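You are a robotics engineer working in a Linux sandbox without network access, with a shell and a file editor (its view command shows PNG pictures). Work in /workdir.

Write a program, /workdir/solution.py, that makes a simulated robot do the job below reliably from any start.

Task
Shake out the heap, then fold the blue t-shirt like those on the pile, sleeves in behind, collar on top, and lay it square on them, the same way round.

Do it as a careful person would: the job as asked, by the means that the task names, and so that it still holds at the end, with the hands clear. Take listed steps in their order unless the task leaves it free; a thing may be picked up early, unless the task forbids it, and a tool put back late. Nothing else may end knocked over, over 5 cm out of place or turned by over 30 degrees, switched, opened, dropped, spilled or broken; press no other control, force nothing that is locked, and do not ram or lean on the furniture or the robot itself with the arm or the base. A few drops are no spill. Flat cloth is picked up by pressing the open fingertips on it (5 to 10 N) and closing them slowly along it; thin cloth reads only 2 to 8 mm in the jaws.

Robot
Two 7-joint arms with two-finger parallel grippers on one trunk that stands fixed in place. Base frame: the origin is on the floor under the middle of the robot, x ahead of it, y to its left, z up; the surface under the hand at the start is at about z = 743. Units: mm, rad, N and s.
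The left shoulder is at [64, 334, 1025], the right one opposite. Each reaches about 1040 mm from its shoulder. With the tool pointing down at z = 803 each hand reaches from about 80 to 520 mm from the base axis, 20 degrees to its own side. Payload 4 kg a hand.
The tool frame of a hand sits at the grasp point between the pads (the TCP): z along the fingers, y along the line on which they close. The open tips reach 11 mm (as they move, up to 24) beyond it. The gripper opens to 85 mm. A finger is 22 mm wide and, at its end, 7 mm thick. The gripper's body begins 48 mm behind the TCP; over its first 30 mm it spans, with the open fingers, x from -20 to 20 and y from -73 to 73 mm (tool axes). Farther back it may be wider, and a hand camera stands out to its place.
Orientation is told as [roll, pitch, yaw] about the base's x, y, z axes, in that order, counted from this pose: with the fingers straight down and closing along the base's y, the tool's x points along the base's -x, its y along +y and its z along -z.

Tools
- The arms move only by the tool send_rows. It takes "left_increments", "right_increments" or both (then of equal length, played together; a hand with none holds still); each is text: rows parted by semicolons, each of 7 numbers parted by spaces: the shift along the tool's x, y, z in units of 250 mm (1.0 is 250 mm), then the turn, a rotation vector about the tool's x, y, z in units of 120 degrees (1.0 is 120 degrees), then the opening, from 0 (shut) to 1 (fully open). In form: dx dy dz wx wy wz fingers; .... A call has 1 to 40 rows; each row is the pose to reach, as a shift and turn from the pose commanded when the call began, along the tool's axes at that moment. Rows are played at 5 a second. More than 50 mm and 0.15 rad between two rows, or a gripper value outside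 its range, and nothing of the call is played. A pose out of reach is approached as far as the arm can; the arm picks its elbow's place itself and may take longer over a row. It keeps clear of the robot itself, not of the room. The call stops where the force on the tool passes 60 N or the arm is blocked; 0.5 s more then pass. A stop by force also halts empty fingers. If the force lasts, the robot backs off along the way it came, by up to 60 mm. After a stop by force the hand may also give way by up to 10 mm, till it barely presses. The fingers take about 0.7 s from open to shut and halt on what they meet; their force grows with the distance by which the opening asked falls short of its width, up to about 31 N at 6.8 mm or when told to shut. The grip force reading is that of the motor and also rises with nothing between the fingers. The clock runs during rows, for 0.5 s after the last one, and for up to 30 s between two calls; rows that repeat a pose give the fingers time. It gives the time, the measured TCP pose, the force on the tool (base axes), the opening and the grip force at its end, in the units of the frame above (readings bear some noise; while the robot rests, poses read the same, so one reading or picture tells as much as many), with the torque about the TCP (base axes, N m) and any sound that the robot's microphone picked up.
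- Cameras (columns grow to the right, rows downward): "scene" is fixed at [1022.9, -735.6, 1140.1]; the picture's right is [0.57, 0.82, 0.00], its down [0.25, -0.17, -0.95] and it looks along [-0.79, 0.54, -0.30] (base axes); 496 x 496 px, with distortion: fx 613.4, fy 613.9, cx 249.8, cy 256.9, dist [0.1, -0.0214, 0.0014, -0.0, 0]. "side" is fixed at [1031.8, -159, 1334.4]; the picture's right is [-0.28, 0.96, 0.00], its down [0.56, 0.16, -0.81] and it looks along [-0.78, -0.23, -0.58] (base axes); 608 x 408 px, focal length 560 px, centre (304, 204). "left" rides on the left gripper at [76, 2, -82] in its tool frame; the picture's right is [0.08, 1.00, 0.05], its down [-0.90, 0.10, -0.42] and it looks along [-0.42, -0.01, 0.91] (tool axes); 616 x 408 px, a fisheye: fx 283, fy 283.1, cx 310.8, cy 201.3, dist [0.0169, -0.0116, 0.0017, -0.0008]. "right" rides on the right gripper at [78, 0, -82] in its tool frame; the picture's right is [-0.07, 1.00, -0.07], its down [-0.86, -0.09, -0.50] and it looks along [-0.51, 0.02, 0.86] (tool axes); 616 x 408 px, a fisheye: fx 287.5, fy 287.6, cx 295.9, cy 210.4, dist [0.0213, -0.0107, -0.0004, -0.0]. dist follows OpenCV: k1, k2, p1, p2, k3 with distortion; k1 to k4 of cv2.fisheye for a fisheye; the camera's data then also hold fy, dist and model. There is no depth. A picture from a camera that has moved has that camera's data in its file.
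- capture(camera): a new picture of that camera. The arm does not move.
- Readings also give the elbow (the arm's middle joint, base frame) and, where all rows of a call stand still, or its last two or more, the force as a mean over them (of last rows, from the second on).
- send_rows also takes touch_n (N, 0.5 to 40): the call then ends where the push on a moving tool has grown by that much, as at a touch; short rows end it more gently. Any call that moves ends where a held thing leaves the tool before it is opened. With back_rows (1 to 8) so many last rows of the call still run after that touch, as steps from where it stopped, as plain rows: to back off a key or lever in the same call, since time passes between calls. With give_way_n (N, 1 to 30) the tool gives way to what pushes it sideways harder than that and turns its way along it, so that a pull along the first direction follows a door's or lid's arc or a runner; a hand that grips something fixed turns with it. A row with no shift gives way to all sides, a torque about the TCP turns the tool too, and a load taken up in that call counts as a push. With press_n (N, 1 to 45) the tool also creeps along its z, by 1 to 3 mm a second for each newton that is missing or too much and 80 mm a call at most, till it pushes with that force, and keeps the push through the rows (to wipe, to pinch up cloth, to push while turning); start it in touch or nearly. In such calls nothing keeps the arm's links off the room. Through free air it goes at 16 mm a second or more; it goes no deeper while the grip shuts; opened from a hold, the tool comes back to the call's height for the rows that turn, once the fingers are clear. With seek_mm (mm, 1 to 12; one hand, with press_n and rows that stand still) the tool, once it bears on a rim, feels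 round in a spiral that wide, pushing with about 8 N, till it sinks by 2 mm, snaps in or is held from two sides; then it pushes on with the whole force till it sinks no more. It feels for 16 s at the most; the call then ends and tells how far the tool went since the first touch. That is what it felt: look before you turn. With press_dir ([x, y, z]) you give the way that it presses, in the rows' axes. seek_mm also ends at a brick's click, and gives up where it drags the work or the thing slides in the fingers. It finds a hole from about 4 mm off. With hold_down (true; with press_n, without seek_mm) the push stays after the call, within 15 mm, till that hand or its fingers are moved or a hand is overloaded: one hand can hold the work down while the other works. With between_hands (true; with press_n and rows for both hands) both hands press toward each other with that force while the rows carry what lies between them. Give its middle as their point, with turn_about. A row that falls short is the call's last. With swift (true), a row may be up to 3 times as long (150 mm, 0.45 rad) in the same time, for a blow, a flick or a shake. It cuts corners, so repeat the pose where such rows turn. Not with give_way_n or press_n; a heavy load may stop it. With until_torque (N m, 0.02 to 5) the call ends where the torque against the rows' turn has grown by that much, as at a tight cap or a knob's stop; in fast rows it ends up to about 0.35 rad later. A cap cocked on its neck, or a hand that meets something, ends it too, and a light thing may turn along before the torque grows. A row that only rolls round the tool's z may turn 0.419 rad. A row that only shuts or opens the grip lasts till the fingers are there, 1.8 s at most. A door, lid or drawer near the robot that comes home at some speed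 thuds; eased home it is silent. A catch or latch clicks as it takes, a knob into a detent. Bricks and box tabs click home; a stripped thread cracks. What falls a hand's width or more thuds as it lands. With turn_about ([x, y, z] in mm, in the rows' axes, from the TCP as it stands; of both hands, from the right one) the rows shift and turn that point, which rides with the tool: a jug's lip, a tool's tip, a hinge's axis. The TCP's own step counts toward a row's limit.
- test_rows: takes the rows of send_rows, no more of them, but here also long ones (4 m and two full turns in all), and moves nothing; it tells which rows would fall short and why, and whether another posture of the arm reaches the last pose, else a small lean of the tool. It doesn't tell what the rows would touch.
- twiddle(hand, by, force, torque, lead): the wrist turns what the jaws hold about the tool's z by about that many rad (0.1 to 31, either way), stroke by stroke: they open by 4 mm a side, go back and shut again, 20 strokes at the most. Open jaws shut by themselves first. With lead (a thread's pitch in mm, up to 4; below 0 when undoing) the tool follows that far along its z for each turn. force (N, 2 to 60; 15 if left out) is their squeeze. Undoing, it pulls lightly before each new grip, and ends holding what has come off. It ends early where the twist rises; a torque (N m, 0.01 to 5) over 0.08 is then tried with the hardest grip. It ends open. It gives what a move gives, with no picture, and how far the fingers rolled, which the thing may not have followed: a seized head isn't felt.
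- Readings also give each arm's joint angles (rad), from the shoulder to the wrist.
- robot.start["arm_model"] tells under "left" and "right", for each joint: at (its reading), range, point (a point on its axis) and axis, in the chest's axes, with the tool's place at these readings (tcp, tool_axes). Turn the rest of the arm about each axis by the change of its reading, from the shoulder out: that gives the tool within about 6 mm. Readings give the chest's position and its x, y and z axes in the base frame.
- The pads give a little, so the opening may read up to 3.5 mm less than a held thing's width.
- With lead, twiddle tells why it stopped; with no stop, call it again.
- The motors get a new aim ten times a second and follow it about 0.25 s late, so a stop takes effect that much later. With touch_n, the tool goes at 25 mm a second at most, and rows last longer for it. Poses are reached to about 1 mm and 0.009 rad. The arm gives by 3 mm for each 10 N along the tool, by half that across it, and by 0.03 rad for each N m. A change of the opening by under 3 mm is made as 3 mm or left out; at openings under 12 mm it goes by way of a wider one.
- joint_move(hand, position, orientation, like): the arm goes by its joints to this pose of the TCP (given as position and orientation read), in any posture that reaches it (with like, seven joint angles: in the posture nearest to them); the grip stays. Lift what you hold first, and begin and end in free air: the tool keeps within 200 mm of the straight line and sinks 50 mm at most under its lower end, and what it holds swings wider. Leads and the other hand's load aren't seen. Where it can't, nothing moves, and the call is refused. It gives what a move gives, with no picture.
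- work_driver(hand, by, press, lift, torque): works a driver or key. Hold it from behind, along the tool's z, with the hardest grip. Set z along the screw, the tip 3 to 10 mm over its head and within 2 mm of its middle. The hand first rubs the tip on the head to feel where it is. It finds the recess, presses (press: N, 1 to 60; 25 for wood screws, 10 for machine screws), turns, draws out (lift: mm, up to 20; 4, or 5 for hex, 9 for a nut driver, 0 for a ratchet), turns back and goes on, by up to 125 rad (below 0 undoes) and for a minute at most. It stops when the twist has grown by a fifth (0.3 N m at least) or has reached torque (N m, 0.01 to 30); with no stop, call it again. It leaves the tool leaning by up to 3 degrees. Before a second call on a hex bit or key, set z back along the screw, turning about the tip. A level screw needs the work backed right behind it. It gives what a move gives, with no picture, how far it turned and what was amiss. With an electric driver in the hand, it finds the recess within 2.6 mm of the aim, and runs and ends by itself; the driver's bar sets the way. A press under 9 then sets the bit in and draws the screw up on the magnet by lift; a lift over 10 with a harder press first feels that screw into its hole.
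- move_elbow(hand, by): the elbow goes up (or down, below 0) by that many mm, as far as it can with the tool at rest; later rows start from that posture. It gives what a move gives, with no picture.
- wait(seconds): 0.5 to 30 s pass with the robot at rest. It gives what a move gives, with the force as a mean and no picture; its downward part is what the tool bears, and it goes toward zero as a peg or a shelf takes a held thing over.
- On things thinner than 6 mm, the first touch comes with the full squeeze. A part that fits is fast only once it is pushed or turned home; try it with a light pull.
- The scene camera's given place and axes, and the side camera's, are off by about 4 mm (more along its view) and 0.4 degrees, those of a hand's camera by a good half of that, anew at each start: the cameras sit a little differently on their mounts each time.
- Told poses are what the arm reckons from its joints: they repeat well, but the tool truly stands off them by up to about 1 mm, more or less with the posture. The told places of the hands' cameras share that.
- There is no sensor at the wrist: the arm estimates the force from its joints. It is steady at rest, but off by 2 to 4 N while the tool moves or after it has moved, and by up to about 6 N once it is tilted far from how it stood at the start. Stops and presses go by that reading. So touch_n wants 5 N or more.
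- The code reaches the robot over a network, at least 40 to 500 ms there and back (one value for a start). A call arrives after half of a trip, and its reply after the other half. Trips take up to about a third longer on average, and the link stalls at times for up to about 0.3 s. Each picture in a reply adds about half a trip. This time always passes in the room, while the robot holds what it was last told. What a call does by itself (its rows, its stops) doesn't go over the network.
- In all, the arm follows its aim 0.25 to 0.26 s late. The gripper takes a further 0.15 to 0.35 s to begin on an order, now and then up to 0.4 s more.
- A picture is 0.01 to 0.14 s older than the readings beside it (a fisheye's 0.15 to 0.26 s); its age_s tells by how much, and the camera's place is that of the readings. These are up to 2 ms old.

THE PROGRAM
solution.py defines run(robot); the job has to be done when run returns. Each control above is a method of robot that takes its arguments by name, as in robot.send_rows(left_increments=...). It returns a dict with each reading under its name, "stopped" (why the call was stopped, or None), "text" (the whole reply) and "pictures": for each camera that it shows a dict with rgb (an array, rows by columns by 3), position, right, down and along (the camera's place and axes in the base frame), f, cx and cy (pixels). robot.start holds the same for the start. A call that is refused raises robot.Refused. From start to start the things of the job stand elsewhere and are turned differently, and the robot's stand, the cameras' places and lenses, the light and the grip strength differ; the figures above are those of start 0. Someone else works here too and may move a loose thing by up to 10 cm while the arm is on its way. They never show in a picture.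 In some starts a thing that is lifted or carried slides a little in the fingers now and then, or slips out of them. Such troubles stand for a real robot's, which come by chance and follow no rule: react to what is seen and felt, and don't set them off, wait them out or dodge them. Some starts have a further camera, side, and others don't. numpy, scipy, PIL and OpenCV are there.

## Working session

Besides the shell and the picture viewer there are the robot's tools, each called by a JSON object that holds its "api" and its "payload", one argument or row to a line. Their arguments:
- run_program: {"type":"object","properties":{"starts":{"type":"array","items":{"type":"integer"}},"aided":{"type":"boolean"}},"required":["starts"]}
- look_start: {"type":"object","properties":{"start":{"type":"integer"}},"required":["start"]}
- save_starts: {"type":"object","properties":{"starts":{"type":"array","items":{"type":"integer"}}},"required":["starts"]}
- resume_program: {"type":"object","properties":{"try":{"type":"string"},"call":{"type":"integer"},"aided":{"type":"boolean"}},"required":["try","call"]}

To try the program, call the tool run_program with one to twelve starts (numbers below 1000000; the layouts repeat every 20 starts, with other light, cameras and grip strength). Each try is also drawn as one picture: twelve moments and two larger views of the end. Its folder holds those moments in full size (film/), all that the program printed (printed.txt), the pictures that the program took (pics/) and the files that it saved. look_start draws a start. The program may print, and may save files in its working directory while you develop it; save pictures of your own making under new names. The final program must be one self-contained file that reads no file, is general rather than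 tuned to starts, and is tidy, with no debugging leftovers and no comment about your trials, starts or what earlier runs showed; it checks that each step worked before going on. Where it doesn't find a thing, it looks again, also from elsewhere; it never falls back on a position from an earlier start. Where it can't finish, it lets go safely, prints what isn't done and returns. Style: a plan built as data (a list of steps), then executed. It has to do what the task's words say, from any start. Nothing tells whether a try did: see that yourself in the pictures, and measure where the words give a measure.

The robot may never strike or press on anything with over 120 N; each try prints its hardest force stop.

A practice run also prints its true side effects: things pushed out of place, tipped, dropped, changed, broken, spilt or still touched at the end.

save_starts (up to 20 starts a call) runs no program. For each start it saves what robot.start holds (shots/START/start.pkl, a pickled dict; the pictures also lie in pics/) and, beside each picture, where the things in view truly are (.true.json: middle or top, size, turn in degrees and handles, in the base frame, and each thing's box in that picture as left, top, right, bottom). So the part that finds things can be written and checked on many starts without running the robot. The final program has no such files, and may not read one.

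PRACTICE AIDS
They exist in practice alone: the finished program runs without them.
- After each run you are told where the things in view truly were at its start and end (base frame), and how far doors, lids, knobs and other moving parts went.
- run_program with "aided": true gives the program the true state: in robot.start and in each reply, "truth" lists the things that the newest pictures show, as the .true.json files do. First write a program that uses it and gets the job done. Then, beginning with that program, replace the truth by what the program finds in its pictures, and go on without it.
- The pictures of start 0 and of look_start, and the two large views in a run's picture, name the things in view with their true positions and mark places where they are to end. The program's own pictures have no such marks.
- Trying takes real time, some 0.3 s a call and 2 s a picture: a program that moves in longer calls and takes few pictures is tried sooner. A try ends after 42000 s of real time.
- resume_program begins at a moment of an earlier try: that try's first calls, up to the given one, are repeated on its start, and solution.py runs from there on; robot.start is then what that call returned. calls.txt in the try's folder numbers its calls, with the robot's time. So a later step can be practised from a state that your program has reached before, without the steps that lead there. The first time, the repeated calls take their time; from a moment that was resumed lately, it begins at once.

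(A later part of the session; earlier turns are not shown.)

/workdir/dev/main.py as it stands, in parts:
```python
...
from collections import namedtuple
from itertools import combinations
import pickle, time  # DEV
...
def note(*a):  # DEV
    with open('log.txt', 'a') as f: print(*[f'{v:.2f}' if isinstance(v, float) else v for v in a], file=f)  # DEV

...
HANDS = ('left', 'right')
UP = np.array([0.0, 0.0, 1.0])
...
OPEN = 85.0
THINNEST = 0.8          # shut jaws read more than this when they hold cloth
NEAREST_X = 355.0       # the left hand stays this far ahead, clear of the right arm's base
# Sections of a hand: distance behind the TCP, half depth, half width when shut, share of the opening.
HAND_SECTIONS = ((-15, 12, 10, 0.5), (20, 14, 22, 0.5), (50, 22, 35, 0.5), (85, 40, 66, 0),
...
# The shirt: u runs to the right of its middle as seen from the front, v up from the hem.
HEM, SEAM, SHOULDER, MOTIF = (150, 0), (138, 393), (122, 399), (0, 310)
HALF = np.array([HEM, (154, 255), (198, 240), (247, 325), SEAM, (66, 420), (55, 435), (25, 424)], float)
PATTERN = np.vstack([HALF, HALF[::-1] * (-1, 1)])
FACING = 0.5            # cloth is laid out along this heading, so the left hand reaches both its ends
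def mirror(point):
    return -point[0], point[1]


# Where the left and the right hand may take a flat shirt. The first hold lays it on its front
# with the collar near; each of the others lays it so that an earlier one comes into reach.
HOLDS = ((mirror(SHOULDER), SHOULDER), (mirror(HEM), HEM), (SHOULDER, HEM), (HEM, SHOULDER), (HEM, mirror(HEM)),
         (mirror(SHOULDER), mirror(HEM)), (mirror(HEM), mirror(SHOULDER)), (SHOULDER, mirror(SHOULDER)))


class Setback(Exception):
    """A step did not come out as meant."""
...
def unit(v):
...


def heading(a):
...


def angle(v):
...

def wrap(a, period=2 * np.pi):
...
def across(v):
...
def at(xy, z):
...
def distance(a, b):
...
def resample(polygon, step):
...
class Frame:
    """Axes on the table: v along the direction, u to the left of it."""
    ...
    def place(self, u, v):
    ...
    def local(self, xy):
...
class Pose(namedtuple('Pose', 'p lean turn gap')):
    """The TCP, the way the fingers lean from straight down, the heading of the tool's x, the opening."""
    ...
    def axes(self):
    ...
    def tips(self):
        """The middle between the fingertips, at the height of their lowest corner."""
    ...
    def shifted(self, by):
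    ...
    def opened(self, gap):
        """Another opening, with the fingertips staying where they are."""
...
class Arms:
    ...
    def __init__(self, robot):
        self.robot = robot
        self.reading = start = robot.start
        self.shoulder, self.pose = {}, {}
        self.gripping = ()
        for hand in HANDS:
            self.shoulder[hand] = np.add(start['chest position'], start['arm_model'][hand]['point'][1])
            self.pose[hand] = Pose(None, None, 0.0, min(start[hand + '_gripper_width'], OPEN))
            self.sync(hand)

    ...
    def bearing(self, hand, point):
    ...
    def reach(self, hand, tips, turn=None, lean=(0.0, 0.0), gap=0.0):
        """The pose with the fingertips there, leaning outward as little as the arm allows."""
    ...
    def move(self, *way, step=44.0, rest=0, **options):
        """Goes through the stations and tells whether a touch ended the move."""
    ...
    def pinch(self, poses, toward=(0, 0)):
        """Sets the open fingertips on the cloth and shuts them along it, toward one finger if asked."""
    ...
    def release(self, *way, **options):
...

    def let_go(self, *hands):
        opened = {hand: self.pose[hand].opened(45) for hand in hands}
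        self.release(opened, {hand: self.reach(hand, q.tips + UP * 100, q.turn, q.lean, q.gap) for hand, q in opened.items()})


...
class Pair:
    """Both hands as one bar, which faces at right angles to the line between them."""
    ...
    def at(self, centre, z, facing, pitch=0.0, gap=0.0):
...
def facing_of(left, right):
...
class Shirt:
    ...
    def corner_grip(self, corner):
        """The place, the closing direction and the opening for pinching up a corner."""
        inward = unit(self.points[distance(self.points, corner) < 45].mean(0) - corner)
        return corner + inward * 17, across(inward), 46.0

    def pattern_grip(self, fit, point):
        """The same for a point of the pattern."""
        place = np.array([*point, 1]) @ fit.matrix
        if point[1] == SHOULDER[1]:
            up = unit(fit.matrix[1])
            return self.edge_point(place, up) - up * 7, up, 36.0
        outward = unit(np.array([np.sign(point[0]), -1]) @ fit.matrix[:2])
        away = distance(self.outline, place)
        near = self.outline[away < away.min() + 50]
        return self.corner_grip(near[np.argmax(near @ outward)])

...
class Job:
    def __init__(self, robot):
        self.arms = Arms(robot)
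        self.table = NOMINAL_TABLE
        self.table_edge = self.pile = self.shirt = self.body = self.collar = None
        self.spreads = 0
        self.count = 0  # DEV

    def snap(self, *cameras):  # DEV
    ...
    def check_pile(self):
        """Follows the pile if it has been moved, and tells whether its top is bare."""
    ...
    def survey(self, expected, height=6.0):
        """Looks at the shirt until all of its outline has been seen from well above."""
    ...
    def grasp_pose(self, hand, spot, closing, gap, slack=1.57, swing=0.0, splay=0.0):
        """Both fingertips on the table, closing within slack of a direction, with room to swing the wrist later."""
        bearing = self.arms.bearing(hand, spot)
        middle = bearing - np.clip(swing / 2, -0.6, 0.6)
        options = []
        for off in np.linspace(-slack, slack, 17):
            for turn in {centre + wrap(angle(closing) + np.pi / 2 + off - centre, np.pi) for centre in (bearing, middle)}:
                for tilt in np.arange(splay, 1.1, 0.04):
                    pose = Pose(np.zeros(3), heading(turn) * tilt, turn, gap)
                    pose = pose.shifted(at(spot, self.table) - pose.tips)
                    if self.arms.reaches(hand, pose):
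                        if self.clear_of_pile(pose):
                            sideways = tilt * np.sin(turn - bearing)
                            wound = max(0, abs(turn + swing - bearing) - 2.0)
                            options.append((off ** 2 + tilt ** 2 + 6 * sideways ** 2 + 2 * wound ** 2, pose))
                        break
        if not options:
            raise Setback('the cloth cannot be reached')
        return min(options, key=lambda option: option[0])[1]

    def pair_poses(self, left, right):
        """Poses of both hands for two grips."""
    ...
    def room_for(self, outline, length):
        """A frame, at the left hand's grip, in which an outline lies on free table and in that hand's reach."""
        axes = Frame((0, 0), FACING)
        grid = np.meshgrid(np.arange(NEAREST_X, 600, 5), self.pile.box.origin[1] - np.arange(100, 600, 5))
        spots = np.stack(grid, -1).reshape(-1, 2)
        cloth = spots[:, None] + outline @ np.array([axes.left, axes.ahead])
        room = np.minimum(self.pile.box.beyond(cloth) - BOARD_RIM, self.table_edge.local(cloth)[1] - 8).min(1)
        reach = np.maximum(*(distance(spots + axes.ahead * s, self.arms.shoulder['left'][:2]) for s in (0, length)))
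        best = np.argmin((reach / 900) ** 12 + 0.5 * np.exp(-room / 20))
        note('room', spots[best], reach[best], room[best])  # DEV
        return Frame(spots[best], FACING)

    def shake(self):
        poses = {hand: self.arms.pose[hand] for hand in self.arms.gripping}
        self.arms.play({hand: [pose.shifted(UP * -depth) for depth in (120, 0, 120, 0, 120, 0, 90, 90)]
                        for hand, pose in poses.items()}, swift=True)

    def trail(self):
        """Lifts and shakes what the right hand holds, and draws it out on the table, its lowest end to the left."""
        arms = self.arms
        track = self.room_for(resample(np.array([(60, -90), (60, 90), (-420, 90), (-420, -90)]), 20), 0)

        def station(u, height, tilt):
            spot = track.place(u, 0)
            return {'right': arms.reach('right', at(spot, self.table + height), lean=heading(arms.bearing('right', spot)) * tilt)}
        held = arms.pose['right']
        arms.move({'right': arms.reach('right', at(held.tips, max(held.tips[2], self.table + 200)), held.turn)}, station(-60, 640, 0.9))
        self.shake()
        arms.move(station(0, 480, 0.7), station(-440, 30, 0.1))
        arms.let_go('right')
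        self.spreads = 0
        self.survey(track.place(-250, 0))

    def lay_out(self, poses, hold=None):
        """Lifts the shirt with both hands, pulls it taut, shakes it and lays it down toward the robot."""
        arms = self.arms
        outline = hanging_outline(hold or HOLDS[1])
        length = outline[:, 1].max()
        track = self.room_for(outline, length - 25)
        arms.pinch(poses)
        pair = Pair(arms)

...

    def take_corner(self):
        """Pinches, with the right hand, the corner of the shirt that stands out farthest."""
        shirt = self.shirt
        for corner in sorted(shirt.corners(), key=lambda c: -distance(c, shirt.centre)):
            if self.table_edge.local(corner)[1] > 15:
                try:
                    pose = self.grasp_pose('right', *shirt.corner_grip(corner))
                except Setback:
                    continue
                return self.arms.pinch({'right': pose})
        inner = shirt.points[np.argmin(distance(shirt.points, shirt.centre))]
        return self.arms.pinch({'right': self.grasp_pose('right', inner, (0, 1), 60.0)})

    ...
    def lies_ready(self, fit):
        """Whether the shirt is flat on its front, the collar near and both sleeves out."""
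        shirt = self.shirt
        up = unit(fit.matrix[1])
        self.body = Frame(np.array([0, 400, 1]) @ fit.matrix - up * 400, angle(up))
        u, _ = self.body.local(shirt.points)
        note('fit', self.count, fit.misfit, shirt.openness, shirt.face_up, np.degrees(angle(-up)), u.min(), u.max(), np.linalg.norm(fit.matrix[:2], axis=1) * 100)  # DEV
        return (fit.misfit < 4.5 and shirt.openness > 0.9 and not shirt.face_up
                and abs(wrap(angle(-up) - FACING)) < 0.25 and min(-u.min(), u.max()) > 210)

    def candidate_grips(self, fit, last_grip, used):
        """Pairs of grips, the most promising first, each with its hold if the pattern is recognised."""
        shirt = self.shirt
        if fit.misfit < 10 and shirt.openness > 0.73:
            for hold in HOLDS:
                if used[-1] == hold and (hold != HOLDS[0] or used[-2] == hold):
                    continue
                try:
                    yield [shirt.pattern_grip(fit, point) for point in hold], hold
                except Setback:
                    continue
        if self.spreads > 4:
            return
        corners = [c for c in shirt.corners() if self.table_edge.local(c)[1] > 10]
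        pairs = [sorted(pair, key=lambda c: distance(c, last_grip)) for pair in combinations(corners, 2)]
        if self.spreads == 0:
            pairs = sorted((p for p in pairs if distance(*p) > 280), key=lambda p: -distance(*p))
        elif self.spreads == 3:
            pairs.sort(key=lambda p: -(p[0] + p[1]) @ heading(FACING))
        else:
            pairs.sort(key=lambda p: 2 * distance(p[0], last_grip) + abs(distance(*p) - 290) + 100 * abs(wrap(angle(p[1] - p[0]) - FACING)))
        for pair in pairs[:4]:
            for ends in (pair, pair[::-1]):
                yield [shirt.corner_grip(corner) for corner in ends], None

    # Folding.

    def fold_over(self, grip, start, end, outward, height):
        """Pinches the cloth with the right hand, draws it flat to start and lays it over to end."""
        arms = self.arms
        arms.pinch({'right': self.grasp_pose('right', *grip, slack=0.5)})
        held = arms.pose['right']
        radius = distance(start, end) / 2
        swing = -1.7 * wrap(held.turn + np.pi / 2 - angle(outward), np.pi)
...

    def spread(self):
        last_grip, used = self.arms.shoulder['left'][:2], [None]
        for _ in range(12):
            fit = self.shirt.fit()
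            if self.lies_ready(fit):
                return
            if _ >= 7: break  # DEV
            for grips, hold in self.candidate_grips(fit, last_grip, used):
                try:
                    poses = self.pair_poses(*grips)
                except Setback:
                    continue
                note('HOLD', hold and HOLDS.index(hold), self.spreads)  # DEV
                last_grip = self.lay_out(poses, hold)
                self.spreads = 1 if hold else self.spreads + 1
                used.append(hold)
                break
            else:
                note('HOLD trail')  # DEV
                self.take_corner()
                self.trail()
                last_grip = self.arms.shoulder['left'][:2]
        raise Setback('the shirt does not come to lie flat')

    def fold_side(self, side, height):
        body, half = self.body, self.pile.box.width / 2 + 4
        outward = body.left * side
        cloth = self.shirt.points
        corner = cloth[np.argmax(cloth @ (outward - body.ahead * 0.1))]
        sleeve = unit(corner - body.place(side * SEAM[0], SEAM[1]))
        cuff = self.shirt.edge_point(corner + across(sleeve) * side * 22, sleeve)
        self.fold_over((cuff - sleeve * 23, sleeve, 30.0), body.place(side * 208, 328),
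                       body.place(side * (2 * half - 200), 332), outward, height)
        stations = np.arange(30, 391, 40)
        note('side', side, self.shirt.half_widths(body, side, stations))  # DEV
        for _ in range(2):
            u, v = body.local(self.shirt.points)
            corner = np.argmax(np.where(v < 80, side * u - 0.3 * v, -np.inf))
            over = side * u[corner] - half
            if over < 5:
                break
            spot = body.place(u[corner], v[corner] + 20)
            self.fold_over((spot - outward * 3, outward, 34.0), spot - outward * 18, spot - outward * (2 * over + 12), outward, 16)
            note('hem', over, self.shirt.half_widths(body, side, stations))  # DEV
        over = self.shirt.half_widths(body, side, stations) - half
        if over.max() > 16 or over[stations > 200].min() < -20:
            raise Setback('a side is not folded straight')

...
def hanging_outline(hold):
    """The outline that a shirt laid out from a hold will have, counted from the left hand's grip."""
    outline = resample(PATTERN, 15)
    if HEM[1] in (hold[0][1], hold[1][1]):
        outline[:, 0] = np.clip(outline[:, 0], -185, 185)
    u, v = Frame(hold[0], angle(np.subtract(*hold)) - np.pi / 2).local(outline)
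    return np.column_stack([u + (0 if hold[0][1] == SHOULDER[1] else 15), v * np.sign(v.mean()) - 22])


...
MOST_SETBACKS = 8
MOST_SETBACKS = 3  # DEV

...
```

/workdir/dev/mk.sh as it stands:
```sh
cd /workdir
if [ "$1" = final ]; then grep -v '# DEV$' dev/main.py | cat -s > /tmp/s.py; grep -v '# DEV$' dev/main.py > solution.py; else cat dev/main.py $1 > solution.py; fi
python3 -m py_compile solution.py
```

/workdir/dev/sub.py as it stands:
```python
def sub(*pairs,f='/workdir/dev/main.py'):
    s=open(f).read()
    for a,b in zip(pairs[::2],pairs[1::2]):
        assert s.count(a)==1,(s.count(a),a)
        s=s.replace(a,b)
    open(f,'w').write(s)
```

```bash
cd /workdir/dev && cp main.py main_016.py && python3 - <<'E'
from sub import sub
sub("""            self.pose[hand] = Pose(None, None, 0.0, min(start[hand + '_gripper_width'], OPEN))
""","""            wound = start[hand + '_joint angles'][6] * (1 if hand == 'right' else -1)
            turn = self.bearing(hand, np.array(start[hand + '_position'])) + wound
            self.pose[hand] = Pose(None, None, turn, min(start[hand + '_gripper_width'], OPEN))
""",
"""HEM, SEAM, SHOULDER, MOTIF = (150, 0), (138, 393), (122, 399), (0, 310)
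HALF = np.array([HEM, (154, 255), (198, 240), (247, 325), SEAM,""",
"""HEM, CUFF, SEAM, SHOULDER, MOTIF = (150, 0), (247, 325), (138, 393), (122, 399), (0, 310)
HALF = np.array([HEM, (154, 255), (198, 240), CUFF, SEAM,""",
"""# Where the left and the right hand may take a flat shirt. The first hold lays it on its front
# with the collar near; each of the others lays it so that an earlier one comes into reach.
HOLDS = ((mirror(SHOULDER), SHOULDER), (mirror(HEM), HEM), (SHOULDER, HEM), (HEM, SHOULDER), (HEM, mirror(HEM)),
         (mirror(SHOULDER), mirror(HEM)), (mirror(HEM), mirror(SHOULDER)), (SHOULDER, mirror(SHOULDER)))
""","""# Where the left and the right hand may take a shirt whose outline misses the pattern by no more than misfit.
# The first hold lays it on its front with the collar near; the others bring an earlier one into reach.
Hold = namedtuple('Hold', 'left right misfit', defaults=[16.3])
BY_SHOULDERS, BY_HEM = Hold(mirror(SHOULDER), SHOULDER, 8.0), Hold(mirror(HEM), HEM)
HOLDS = (BY_SHOULDERS, BY_HEM, Hold(mirror(SHOULDER), SHOULDER), Hold(HEM, CUFF), Hold(CUFF, HEM),
         Hold(mirror(CUFF), mirror(HEM)), Hold(HEM, mirror(HEM)), Hold(mirror(HEM), mirror(CUFF)))
""",
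"""        opened = {hand: self.pose[hand].opened(45) for hand in hands}
        self.release(opened, {hand: self.reach(hand, q.tips + UP * 100, q.turn, q.lean, q.gap) for hand, q in opened.items()})
""","""        opened = self.pose[hand].opened(45)
        clear = opened.tips + UP * 100
        if hand == 'left':
            clear[0] = max(clear[0], LIFTING_X)
        self.release({hand: opened}, {hand: self.reach(hand, clear, opened.turn, opened.lean, opened.gap)})
""",
"def let_go(self, *hands):","def let_go(self, hand):",
"""NEAREST_X = 355.0       # the left hand stays this far ahead, clear of the right arm's base
""","""NEAREST_X = 355.0       # the left hand stays this far ahead, clear of the right arm,
LIFTING_X = 490.0       # and goes out this far as it rises
PRESS = 1.3             # fingertips are aimed this far into the table for a pinch
""",
"return corner + inward * 17, across(inward), 46.0","return corner + inward * 20, across(inward), 50.0",
"outward = unit(np.array([np.sign(point[0]), -1]) @ fit.matrix[:2])","outward = unit(np.array([np.sign(point[0]), -1 if point[1] == HEM[1] else 0]) @ fit.matrix[:2])",
"pose = pose.shifted(at(spot, self.table) - pose.tips)","pose = pose.shifted(at(spot, self.table - PRESS) - pose.tips)",
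"(120, 0, 120, 0, 120, 0, 90, 90)","(65, 0, 65, 0, 30)",
"""        cloth = spots[:, None] + outline @ np.array([axes.left, axes.ahead])
""","""        cloth = spots[:, None] + np.vstack([outline, outline + (0, 80)]) @ np.array([axes.left, axes.ahead])
""",
"""    outline = resample(PATTERN, 15)
    if HEM[1] in (hold[0][1], hold[1][1]):
        outline[:, 0] = np.clip(outline[:, 0], -185, 185)
    u, v = Frame(hold[0], angle(np.subtract(*hold)) - np.pi / 2).local(outline)
    return np.column_stack([u + (0 if hold[0][1] == SHOULDER[1] else 15), v * np.sign(v.mean()) - 22])
""","""    outline, inset = resample(PATTERN, 15), 0
    if hold.left[1] != SHOULDER[1]:
        outline[:, 0], inset = np.clip(outline[:, 0], -185, 185), 15
    u, v = Frame(hold.left, facing_of(np.array(hold.left), hold.right)).local(outline)
    return np.column_stack([u + inset, v * np.sign(v.mean()) - 22])
""")
s=open('main.py').read()
a=s.index("    def lay_out(self"); b=s.index("    def take_corner(self")
s=s[:a]+'''    def lay_out(self, poses, hold):
        """Lifts the shirt with both hands, pulls it taut, shakes it and lays it down toward the robot."""
        arms = self.arms
        outline = hanging_outline(hold or BY_HEM)
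        track = self.room_for(outline, outline[:, 1].max() - 25)
        arms.pinch(poses)
        pair = Pair(arms)

        def station(v, height, gap=0.0):
            return pair.at(track.place(-pair.width / 2, v), self.table + height, FACING, gap=gap)
        left = arms.pose['left'].tips[:2]
        uncrossed = Frame(left + track.ahead * max(0, LIFTING_X - left[0]), min(pair.facing, 0.9))
        arms.move(pair.at(uncrossed.place(-pair.width / 2, 0), self.table + 170, uncrossed.direction), station(240, 460))
        if hold == BY_SHOULDERS:
            pair.width = max(pair.width, 2 * SHOULDER[0]) + 7
        else:
            pair.width = min(pair.width + 160, 520)
            arms.move({'right': station(240, 460)['right']}, step=8, touch_n=5)
            pair.width = distance(*(arms.pose[hand].tips for hand in HANDS)) - 13
            self.shake(station(240, 460))
        far = max(v for v in range(0, 511, 10) if v <= 240 or track.place(-pair.width, v)[0] < 990 and all(
            distance(track.place(u, v), arms.shoulder[hand][:2]) < 975 for hand, u in zip(HANDS, (0, -pair.width))))
        note('width', pair.width, far)  # DEV
        self.snap('scene')  # DEV
        arms.move(station(far, 435), station(200, 178), station(45, 24), station(0, 10))
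        arms.release(station(0, 10, 36), station(-8, 40, 36), station(-8, 85, 36))
        self.check_pile()
        self.survey(track.place(-pair.width / 2, 200))
        return track.origin, track.place(-pair.width, 0)

'''+s[b:]
a=s.index("    def candidate_grips(self"); b=s.index("    # Folding.")
s=s[:a]+'''    def candidate_grips(self, fit, history):
        """Pairs of grips, the most promising first, each with its hold if the pattern is recognised."""
        shirt = self.shirt
        holds = [hold for hold, _ in history]
        for hold in HOLDS:
            if fit.misfit < hold.misfit and shirt.openness > 0.63 and holds[-2:] != [hold, hold]:
                try:
                    yield [shirt.pattern_grip(fit, point) for point in hold[:2]], hold
                except Setback:
                    continue
        if holds.count(None) > 4:
            return
        corners = [c for c in shirt.corners() if self.table_edge.local(c)[1] > 10]
        pairs = list(permutations(corners, 2))
        if not history:
            pairs = sorted((p for p in pairs if distance(*p) > 280), key=lambda p: -distance(*p))
        else:
            last = history[-1][1]
            hem_wide = [200 < distance(*places) < 310 for _, places in history]
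            if hem_wide[-1] and not any(hem_wide[-2:-1]):
                pairs.sort(key=lambda p: distance(p, last).sum())
            else:
                pairs = [p for p in pairs if distance(p, last).max() > 90]
                if holds.count(None) == 3:
                    pairs.sort(key=lambda p: -(p[0] + p[1]) @ heading(FACING))
                else:
                    pairs.sort(key=lambda p: 2 * distance(p, last[0]).min() + abs(distance(*p) - 290)
                               + 100 * abs(wrap(angle(p[1] - p[0]) - FACING, np.pi)))
        for pair in pairs[:10]:
            yield [shirt.corner_grip(corner) for corner in pair], None

'''+s[b:]
a=s.index("    def spread(self"); b=s.index("    def fold_side(self")
s=s[:a]+'''    def spread(self):
        history = []
        for _ in range(14):
            fit = self.shirt.fit()
            if self.lies_ready(fit):
                return
            if _ >= 9: break  # DEV
            for grips, hold in self.candidate_grips(fit, history):
                try:
                    poses = self.pair_poses(*grips)
                except Setback:
                    continue
                note('HOLD', hold and HOLDS.index(hold), len(history))  # DEV
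                history.append((hold, self.lay_out(poses, hold)))
                break
            else:
                note('HOLD trail')  # DEV
                self.take_corner()
                self.trail()
                history = []
        raise Setback('the shirt does not come to lie flat')

'''+s[b:]
open('main.py','w').write(s)
sub("from itertools import combinations","from itertools import permutations",
"        self.spreads = 0\n        self.count","        self.count",
"        self.spreads = 0\n        self.survey","        self.survey",
"""    def shake(self):
        poses = {hand: self.arms.pose[hand] for hand in self.arms.gripping}
""","""    def shake(self, poses):
        self.arms.move(poses)
""",
"""held.turn)}, station(-60, 640, 0.9))
        self.shake()
""","""held.turn)})
        self.shake(station(-60, 620, 0.9))
""",
"(fit.misfit < 4.5 and shirt.openness > 0.9","(fit.misfit < 5.0 and shirt.openness > 0.9",
"MOST_SETBACKS = 3  # DEV","MOST_SETBACKS = 2  # DEV")
E
cd /workdir; sh dev/mk.sh; cat dev/fake.py | head -150
```

```text
"""Kinematic stand-in with drawn pictures and a scripted cloth: catches crashes and unreachable poses."""
import pickle, json, numpy as np, sys, os, importlib.util, inspect, cv2
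from scipy.spatial.transform import Rotation as Rot
sp=importlib.util.spec_from_file_location('sol','/workdir/solution.py'); m=importlib.util.module_from_spec(sp); sp.loader.exec_module(m)
D=np.diag([-1.,1,-1])
class Fake:
    class Refused(Exception): pass
    def __init__(s,n=0):
        s.start=pickle.load(open(f'/workdir/shots/{n}/start.pkl','rb')); s.n=n
        T={t['name']:t for t in json.load(open(f'/workdir/shots/{n}/pics/000_left.true.json'))['things'][::-1]}
        s.cur=dict(s.start); s.table=T['pile board']['foot_top_z'][0]
        s.pile=m.Frame(T['pile board']['centre'][:2],np.radians(T['pile board']['yaw']+90))
        s.edge=[(290,0),(277,0),(320,.05),(345,.11),(280,0),(320,.02),(260,-.08),(370,.11),(240,-.1),(300,.04),(255,-.09),(295,-.05),(360,.11),(250,-.12),(335,.03),(365,.12),(385,.13),(350,.11),(310,.05),(310,0)][n]
        s.poly=np.array([(-80,-90),(90,-70),(70,90),(-70,70)])+s.pile.origin+(0,-330); s.motif=None; s.top=49; s.kv=-5
        c=s.start['pictures']['right']; p,R=s.tool('right'); s.mount={k:R.T@(np.array(c[k])-(p if k=='position' else 0)) for k in('position','right','down','along')}
        v,u=np.indices(c['rgb'].shape[:2]); x,y=(u-c['cx'])/c['f'],(v-c['cy'])/c['fy']; r=np.hypot(x,y)+1e-9; th=r
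        for _ in range(5): th=r/np.polyval([*c['dist'][::-1],1],th**2)
        s.rays=np.dstack([x/r*np.sin(th),y/r*np.sin(th),np.cos(th)])
    def tool(s,h): return np.array(s.cur[h+'_position']),Rot.from_euler('xyz',s.cur[h+'_orientation']).as_matrix()@D
    def test_rows(s,**kw): return {'text':'every row is in reach'}
    def send_rows(s,swift=False,touch_n=None,**kw):
        s.cur=dict(s.cur); s.cur['stopped']=None; lens=set()
        for h in ('left','right'):
            t=kw.get(h+'_increments')
            if not t: continue
            rows=np.array([[float(v) for v in r.split()] for r in t.split(';')]); assert len(rows)<=40; lens.add(len(rows)); assert 0<=rows[:,6].min() and rows[:,6].max()<=1
            p,R=p0,R0=s.tool(h)
            for r in rows:
                q=p0+R0@r[:3]*250; Q=R0@Rot.from_rotvec(r[3:6]*np.radians(120)).as_matrix()
                k=3 if swift else 1
                assert np.linalg.norm(q-p)<=50*k and Rot.from_matrix(R.T@Q).magnitude()<=0.15*k,(h,np.linalg.norm(q-p),Rot.from_matrix(R.T@Q).magnitude())
                p,R=q,Q
                if touch_n and (p[2]<s.table+24 or p[2]>1000 and np.linalg.norm(p-p0)>25):
                    s.cur['stopped']='the force on the tool changed by as much as was asked'; p[2]=max(p[2],s.table+24); break
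            s.cur[h+'_position']=list(p); s.cur[h+'_orientation']=list(Rot.from_matrix(R@D).as_euler('xyz')); s.cur[h+'_gripper_width']=round(max(4,r[6]*85),1)
        assert len(lens)==1
        s.cur['clock']+=len(rows)*.2+.7
        return s.cur
    def capture(s,camera):
        if camera!='right': return s.cur
        c=dict(s.start['pictures']['right']); p,R=s.tool('right')
        for k,v in s.mount.items(): c[k]=R@v+(p if k=='position' else 0)
        d=s.rays@np.array([c['right'],c['down'],c['along']]); e=c['position']
        on=lambda z: e[:2]+d[...,:2]*((z-e[2])/np.minimum(d[...,2],-1e-3))[...,None]
        im=np.zeros(d.shape,'u1')+np.array((150,145,130),'u1'); P=on(s.table); im[P[...,0]<s.edge[0]+(-500-P[...,1])*s.edge[1]]=220
        def rect(f,z,w,l,col,v0=0): u,v=f.local(on(s.table+z)); im[(abs(u)<w/2)&(abs(v-v0)<l/2)]=col
        rect(s.pile,8,230,280,(170,120,80))
        if s.poly is not None:
            g=cv2.fillPoly(np.zeros(m.MAP_X.shape,'u1'),[np.column_stack(m.to_cell(s.poly)[::-1])],1); im[g[m.to_cell(on(s.table+6))]>0]=(50,100,170)
            if s.motif is not None: rect(m.Frame(s.motif,0),6,50,50,(240,120,40))
        rect(s.pile,s.top,178,212,(50,100,170)); rect(s.pile,s.top,50,50,(240,120,40),s.kv); rect(s.pile,s.top,6,40,(200,200,220),s.kv-70)
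        return dict(s.cur,pictures={'right':dict(c,rgb=im)})
def play(n):
    f=Fake(n); real=m.Job.survey; rel=m.Arms.release; st=m.Job.stroke; last={}
    def release(a,*w,**k):
        last.update({h:a.pose[h].tips[:2] for h in m.HANDS})
        if inspect.stack()[1].function=='stack': f.poly=None; f.top=90; f.kv=-40
        return rel(a,*w,**k)
    def stroke(j,a,b): f.kv+=b-5; st(j,a,b)
    def survey(j,*a,**k):
        fr=inspect.stack()[1]; L=fr.frame.f_locals
        if fr.function=='trail': t=m.Frame(last['right'],m.FACING); f.poly=np.array([t.place(*q) for q in((-20,0),(150,70),(370,70),(400,-60),(150,-70))]); f.motif=None
        if fr.function=='lay_out':
            t=m.Frame(last['left'],m.FACING); hold=L['hold'] or (m.HOLDS[[1,4,3,6,5,7,1][n%7]] if j.spreads else None)
            if hold:
                u,v=m.Frame(hold[0],m.angle(np.subtract(*hold))-np.pi/2).local(np.vstack([m.PATTERN,m.MOTIF])); k_=np.sign(v.mean())
                W=np.array([t.place(x+(0 if hold[0][1]==399 else 15),y*k_-22) for x,y in zip(u,v)]); f.poly=W[:-1]; f.motif=W[-1] if k_>0 else None
            else: f.poly=np.array([t.place(*q) for q in((15,-15),(-130,270),(-330,140),(-440,-10))])
        if fr.function in('fold_over','fold_hem'):
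            u,v=j.body.local(m.resample(f.poly,10))
            if fr.function=='fold_hem': v=np.maximum(v,212)
            else: k_=np.sign(L['outward']@j.body.left); u=k_*np.minimum(k_*u,np.where((v<60)&(L['height']==25),125,95))
            f.poly=np.array([j.body.place(*q) for q in zip(u,v)])
        return real(j,*a,**k)
    m.Job.survey=survey; m.Arms.release=release; m.Job.stroke=stroke
    m.run(f); m.Job.survey=real; m.Arms.release=rel; m.Job.stroke=st
if __name__=='__main__':
    for n in map(int,sys.argv[1:]):
        os.system(f'rm -rf /tmp/fk/{n}'); os.makedirs(f'/tmp/fk/{n}'); os.chdir(f'/tmp/fk/{n}'); print(n,end=' '); play(n)
```

```bash
cd /workdir/dev && python3 - <<'E'
from sub import sub
sub("""pairs.sort(key=lambda p: 2 * distance(p, last[0]).min() + abs""","""pairs.sort(key=lambda p: distance(p[0], last[0]))
                    pairs.sort(key=lambda p: 2 * distance(p, last[0]).min() + abs""",
"""        self.snap('scene')  # DEV
        arms.move(station(far""","""        arms.move(station(far""")
sub("(m.HOLDS[[1,4,3,6,5,7,1][n%7]] if j.spreads else None)","(m.HOLDS[[1,4,3,6,5,7,1][n%7]] if last.get('n') else None); last['n']=1",
"m.angle(np.subtract(*hold))","m.angle(np.subtract(*hold[:2]))",f='fake.py')
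E
cd ..; sh dev/mk.sh; (timeout 550 python3 dev/fake.py 0 1 2 3 4 5 6 7 8 9 & timeout 550 python3 dev/fake.py 10 11 12 13 14 15 16 17 18 19; wait) 2>&1 | tail -40; for n in $(seq 0 19); do echo $n $(grep -E '^(HOLD|width)' /tmp/fk/$n/log.txt | awk '/HOLD/{printf "%s:",$2} /width/{printf "%s ",$3}'); done
```

```text
0 The shirt lies folded on the pile.
1 The shirt lies folded on the pile.
2 The shirt lies folded on the pile.
3 Could not spread the shirt on its front: the shirt does not come to lie flat.
Not done: spread the shirt on its front; fold in the first sleeve; fold in the second sleeve; fold the hem up to the collar; turn the shirt over onto the pile; smooth it and see that it lies square.
4 The shirt lies folded on the pile.
5 The shirt lies folded on the pile.
6 The shirt lies folded on the pile.
7 The shirt lies folded on the pile.
8 The shirt lies folded on the pile.
9 The shirt lies folded on the pile.
10 Could not spread the shirt on its front: the shirt does not come to lie flat.
Not done: spread the shirt on its front; fold in the first sleeve; fold in the second sleeve; fold the hem up to the collar; turn the shirt over onto the pile; smooth it and see that it lies square.
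11 The shirt lies folded on the pile.
12 The shirt lies folded on the pile.
13 The shirt lies folded on the pile.
14 The shirt lies folded on the pile.
15 The shirt lies folded on the pile.
16 The shirt lies folded on the pile.
17 Could not spread the shirt on its front: the shirt does not come to lie flat.
Not done: spread the shirt on its front; fold in the first sleeve; fold in the second sleeve; fold the hem up to the collar; turn the shirt over onto the pile; smooth it and see that it lies square.
18 The shirt lies folded on the pile.
19 The shirt lies folded on the pile.
0 None:500 None:510 0:510
1 None:500 None:510 0:510
2 None:480 None:510 1:510 0:510
3 None:470 None:510 6:510 6:510 None:510 6:510 6:510 None:510 6:510
4 None:500 None:510 0:510
5 None:470 None:510 7:510 3:510 1:510 0:510
6 None:500 None:510 0:510
7 None:440 None:490 0:510
8 None:500 None:510 0:510
9 None:500 None:510 1:510 0:510
10 None:500 None:510 6:510 6:510 None:510 6:510 6:510 None:510 6:510
11 None:490 None:510 0:510
12 None:450 None:500 3:480 1:510 0:510
13 None:500 None:510 0:510
14 None:470 None:510 0:510
15 None:450 None:500 0:510
16 None:430 None:480 3:470 1:490 0:510
17 None:460 None:510 6:510 6:510 None:510 6:510 6:510 None:510 6:510
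18 None:480 None:510 0:510
19 None:490 None:510 3:510 1:510 0:510
```

```bash
cd /workdir; grep -E '^(fit|HOLD|pair|cannot|unreach|room)' /tmp/fk/3/log.txt | sed -n 8,20p; cat > /tmp/dbg.py <<'E'
_pp=Job.pair_poses
def pp(self,*g):
    try: return _pp(self,*g)
    except Setback as e:
        note('no pair',g[0][0],g[1][0],e); raise
Job.pair_poses=pp
E
sh dev/mk.sh /tmp/dbg.py; python3 dev/fake.py 3 >/dev/null; grep -E '^(fit|HOLD|no pair)' /tmp/fk/3/log.txt | sed -n 1,20p
```

```text
HOLD None 1
room [ 385.  -383.9] 849.95 20.32
fit 5 0.85 1.01 False -151.45 -245.75 234.55 [ 99.7 100.1]
pair [ 379.8 -387.9] [ 508.1 -623.6] 28.56 (0.28 -0.69) (0.00 -1.87)
HOLD 6 2
room [ 390.  -383.8] 853.79 23.33
fit 6 0.78 1.01 False -151.36 -246.13 237.03 [99.8 99.8]
pair [ 384.5 -387.7] [ 514.1 -623.6] 28.78 (0.28 -0.68) (0.00 -1.87)
HOLD 6 3
room [ 390.  -383.8] 853.79 23.33
fit 7 0.78 1.01 False -151.36 -246.12 237.04 [99.8 99.8]
pair [ 573.2 -221.5] [ 385.9 -387.9] -48.39 (0.12 -0.66) (0.00 -0.30)
HOLD None 4
fit 3 21.22 0.31 False 117.50 -70.50 70.26 [44.5 84.8]
HOLD None 0
fit 4 20.12 0.51 False 89.11 -182.57 135.39 [83.2 84.1]
HOLD None 1
fit 5 0.85 1.01 False -151.45 -245.75 234.55 [ 99.7 100.1]
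no pair [ 835.  -431.1] [ 718.6 -217.4] the hands would be in each other's way
no pair [ 508.1 -623.6] [ 379.8 -387.9] the hands would be in each other's way
no pair [ 835.  -431.1] [ 718.6 -217.4] the hands would be in each other's way
no pair [ 379.8 -387.9] [ 611.6 -168.8] the hands would be in each other's way
no pair [ 611.6 -168.8] [ 379.8 -387.9] the cloth cannot be reached
no pair [ 818.5 -558.4] [ 508.1 -623.6] the cloth cannot be reached
HOLD 6 2
fit 6 0.78 1.01 False -151.36 -246.13 237.03 [99.8 99.8]
no pair [ 840.1 -431.1] [ 722.8 -217.8] the hands would be in each other's way
no pair [ 514.1 -623.6] [ 384.5 -387.7] the hands would be in each other's way
no pair [ 840.1 -431.1] [ 722.8 -217.8] the hands would be in each other's way
no pair [ 384.5 -387.7] [ 613.  -168.4] the hands would be in each other's way
no pair [ 613.  -168.4] [ 384.5 -387.7] the cloth cannot be reached
no pair [ 824.4 -558.5] [ 514.1 -623.6] the cloth cannot be reached
HOLD 6 3
```

```bash
cd /workdir/dev && python3 - <<'E'
from sub import sub
sub("Hold(mirror(CUFF), mirror(HEM)), Hold(HEM, mirror(HEM)), Hold(mirror(HEM), mirror(CUFF)))",
"Hold(mirror(CUFF), mirror(HEM)), Hold(SHOULDER, mirror(SHOULDER), 10.0), Hold(HEM, mirror(HEM)),\n         Hold(SHOULDER, mirror(SHOULDER)), Hold(mirror(HEM), mirror(CUFF)))")
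sub("m.HOLDS[[1,4,3,6,5,7,1][n%7]]","m.HOLDS[int(os.environ.get('H',[1,4,3,7,5,9,1][n%7]))]",f='fake.py')
E
cd ..; sh dev/mk.sh /tmp/dbg.py; export H=7; (timeout 550 python3 dev/fake.py 0 1 2 3 4 5 6 7 8 9 & timeout 550 python3 dev/fake.py 10 11 12 13 14 15 16 17 18 19; wait) 2>&1 | grep -c 'lies folded'; for n in $(seq 0 19); do echo $n $(grep -m1 ^pile /tmp/fk/$n/log.txt | cut -c1-30) $(grep -E '^(HOLD|width)' /tmp/fk/$n/log.txt | awk '/HOLD/{printf "%s ",$2}') $(grep ^room /tmp/fk/$n/log.txt | tail -2); done
```

```text
20
0 pile [525. -48.] -22.11 176.67 None None 6 3 1 0 room [ 355. -427.9] 854.40 15.36 room [ 355. -417.8] 836.57 23.79
1 pile [579.9 -64.9] 28.99 177.3 None None 6 3 1 0 room [ 355. -420.] 849.66 31.37 room [ 355. -439.8] 852.63 28.00
2 pile [558. -12.1] 10.92 176.9 None None 4 0 room [ 355. -367.1] 809.63 41.80 room [ 375. -362.1] 812.94 28.30
3 pile [595.9 -29.1] 36.03 176.9 None None 6 3 1 0 room [ 385. -384.] 850.00 20.09 room [ 375. -358.9] 813.27 11.54
4 pile [545. -89.] -4.94 176.54 None None 4 0 room [ 355. -459.] 871.51 27.13 room [ 355. -454.] 861.26 20.90
5 pile [538. -54.] 26.92 177.21 None None 6 3 1 0 room [ 380. -369.] 834.52 25.32 room [ 370. -419.] 847.44 18.10
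6 pile [561. -67.] -14.04 176.85 None None 4 0 room [ 355. -457.1] 871.04 27.31 room [ 360. -447.2] 860.77 22.76
7 pile [578. 86.] -1.82 177.29 None None 4 0 room [ 365. -289.] 771.74 39.01 room [ 420. -278.9] 800.42 33.08
8 pile [ 576.1 -100. ] 12.99 176 None None 4 0 room [ 355. -445.] 862.24 30.56 room [ 355. -454.9] 862.41 27.37
9 pile [579. -34.1] 4.13 177.02 None None 4 0 room [ 355. -399.] 831.11 39.31 room [ 355. -413.9] 833.52 29.15
10 pile [482. -96.9] -7.93 177.3 None None 6 3 1 0 room [ 355. -451.9] 870.75 17.06 room [ 355. -437.] 850.05 22.58
11 pile [ 573.1 -148. ] -8.09 177 None None 4 0 room [ 355. -513.2] 912.15 18.27 room [ 355. -517.9] 909.95 12.70
12 pile [560.2 22.1] 14.04 177.3 None None 6 3 1 0 room [ 400. -323.] 823.47 21.50 room [ 410. -327.9] 819.38 29.08
13 pile [ 509. -150.] 6.04 176.64 None None 6 3 1 0 room [ 355. -485.] 893.50 6.75 room [ 355. -474.9] 876.97 15.53
14 pile [604. -87.9] 32.05 177.7 None None 6 3 1 0 room [ 385. -433.1] 879.18 18.03 room [ 370. -408.] 839.62 7.14
15 pile [491.1 10. ] 14.93 176.8 None None 6 3 1 0 room [ 400. -299.8] 810.64 24.08 room [ 410. -325.] 817.81 28.84
16 pile [554. -30.1] -26.04 177. None None 6 3 1 0 room [ 415. -385.] 873.89 11.05 room [ 420. -365.] 851.61 14.30
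17 pile [513. -50.2] -5.04 177.1 None None 6 3 1 0 room [ 390. -395.] 859.71 13.58 room [ 395. -380.] 841.09 19.29
18 pile [490.9 -38. ] 18.00 176.6 None None 6 3 1 0 room [ 370. -363.] 823.42 28.88 room [ 360. -388.] 819.42 24.14
19 pile [573. -18.] 2.01 176.86 2 None None 4 0 room [ 355. -388.] 823.84 41.59 room [ 365. -393.1] 826.51 25.09
```

```bash
cd /workdir; sh dev/mk.sh /tmp/dbg.py; cp /tmp/dbg.py dev/dbg.py
```

```text
(no output)
```

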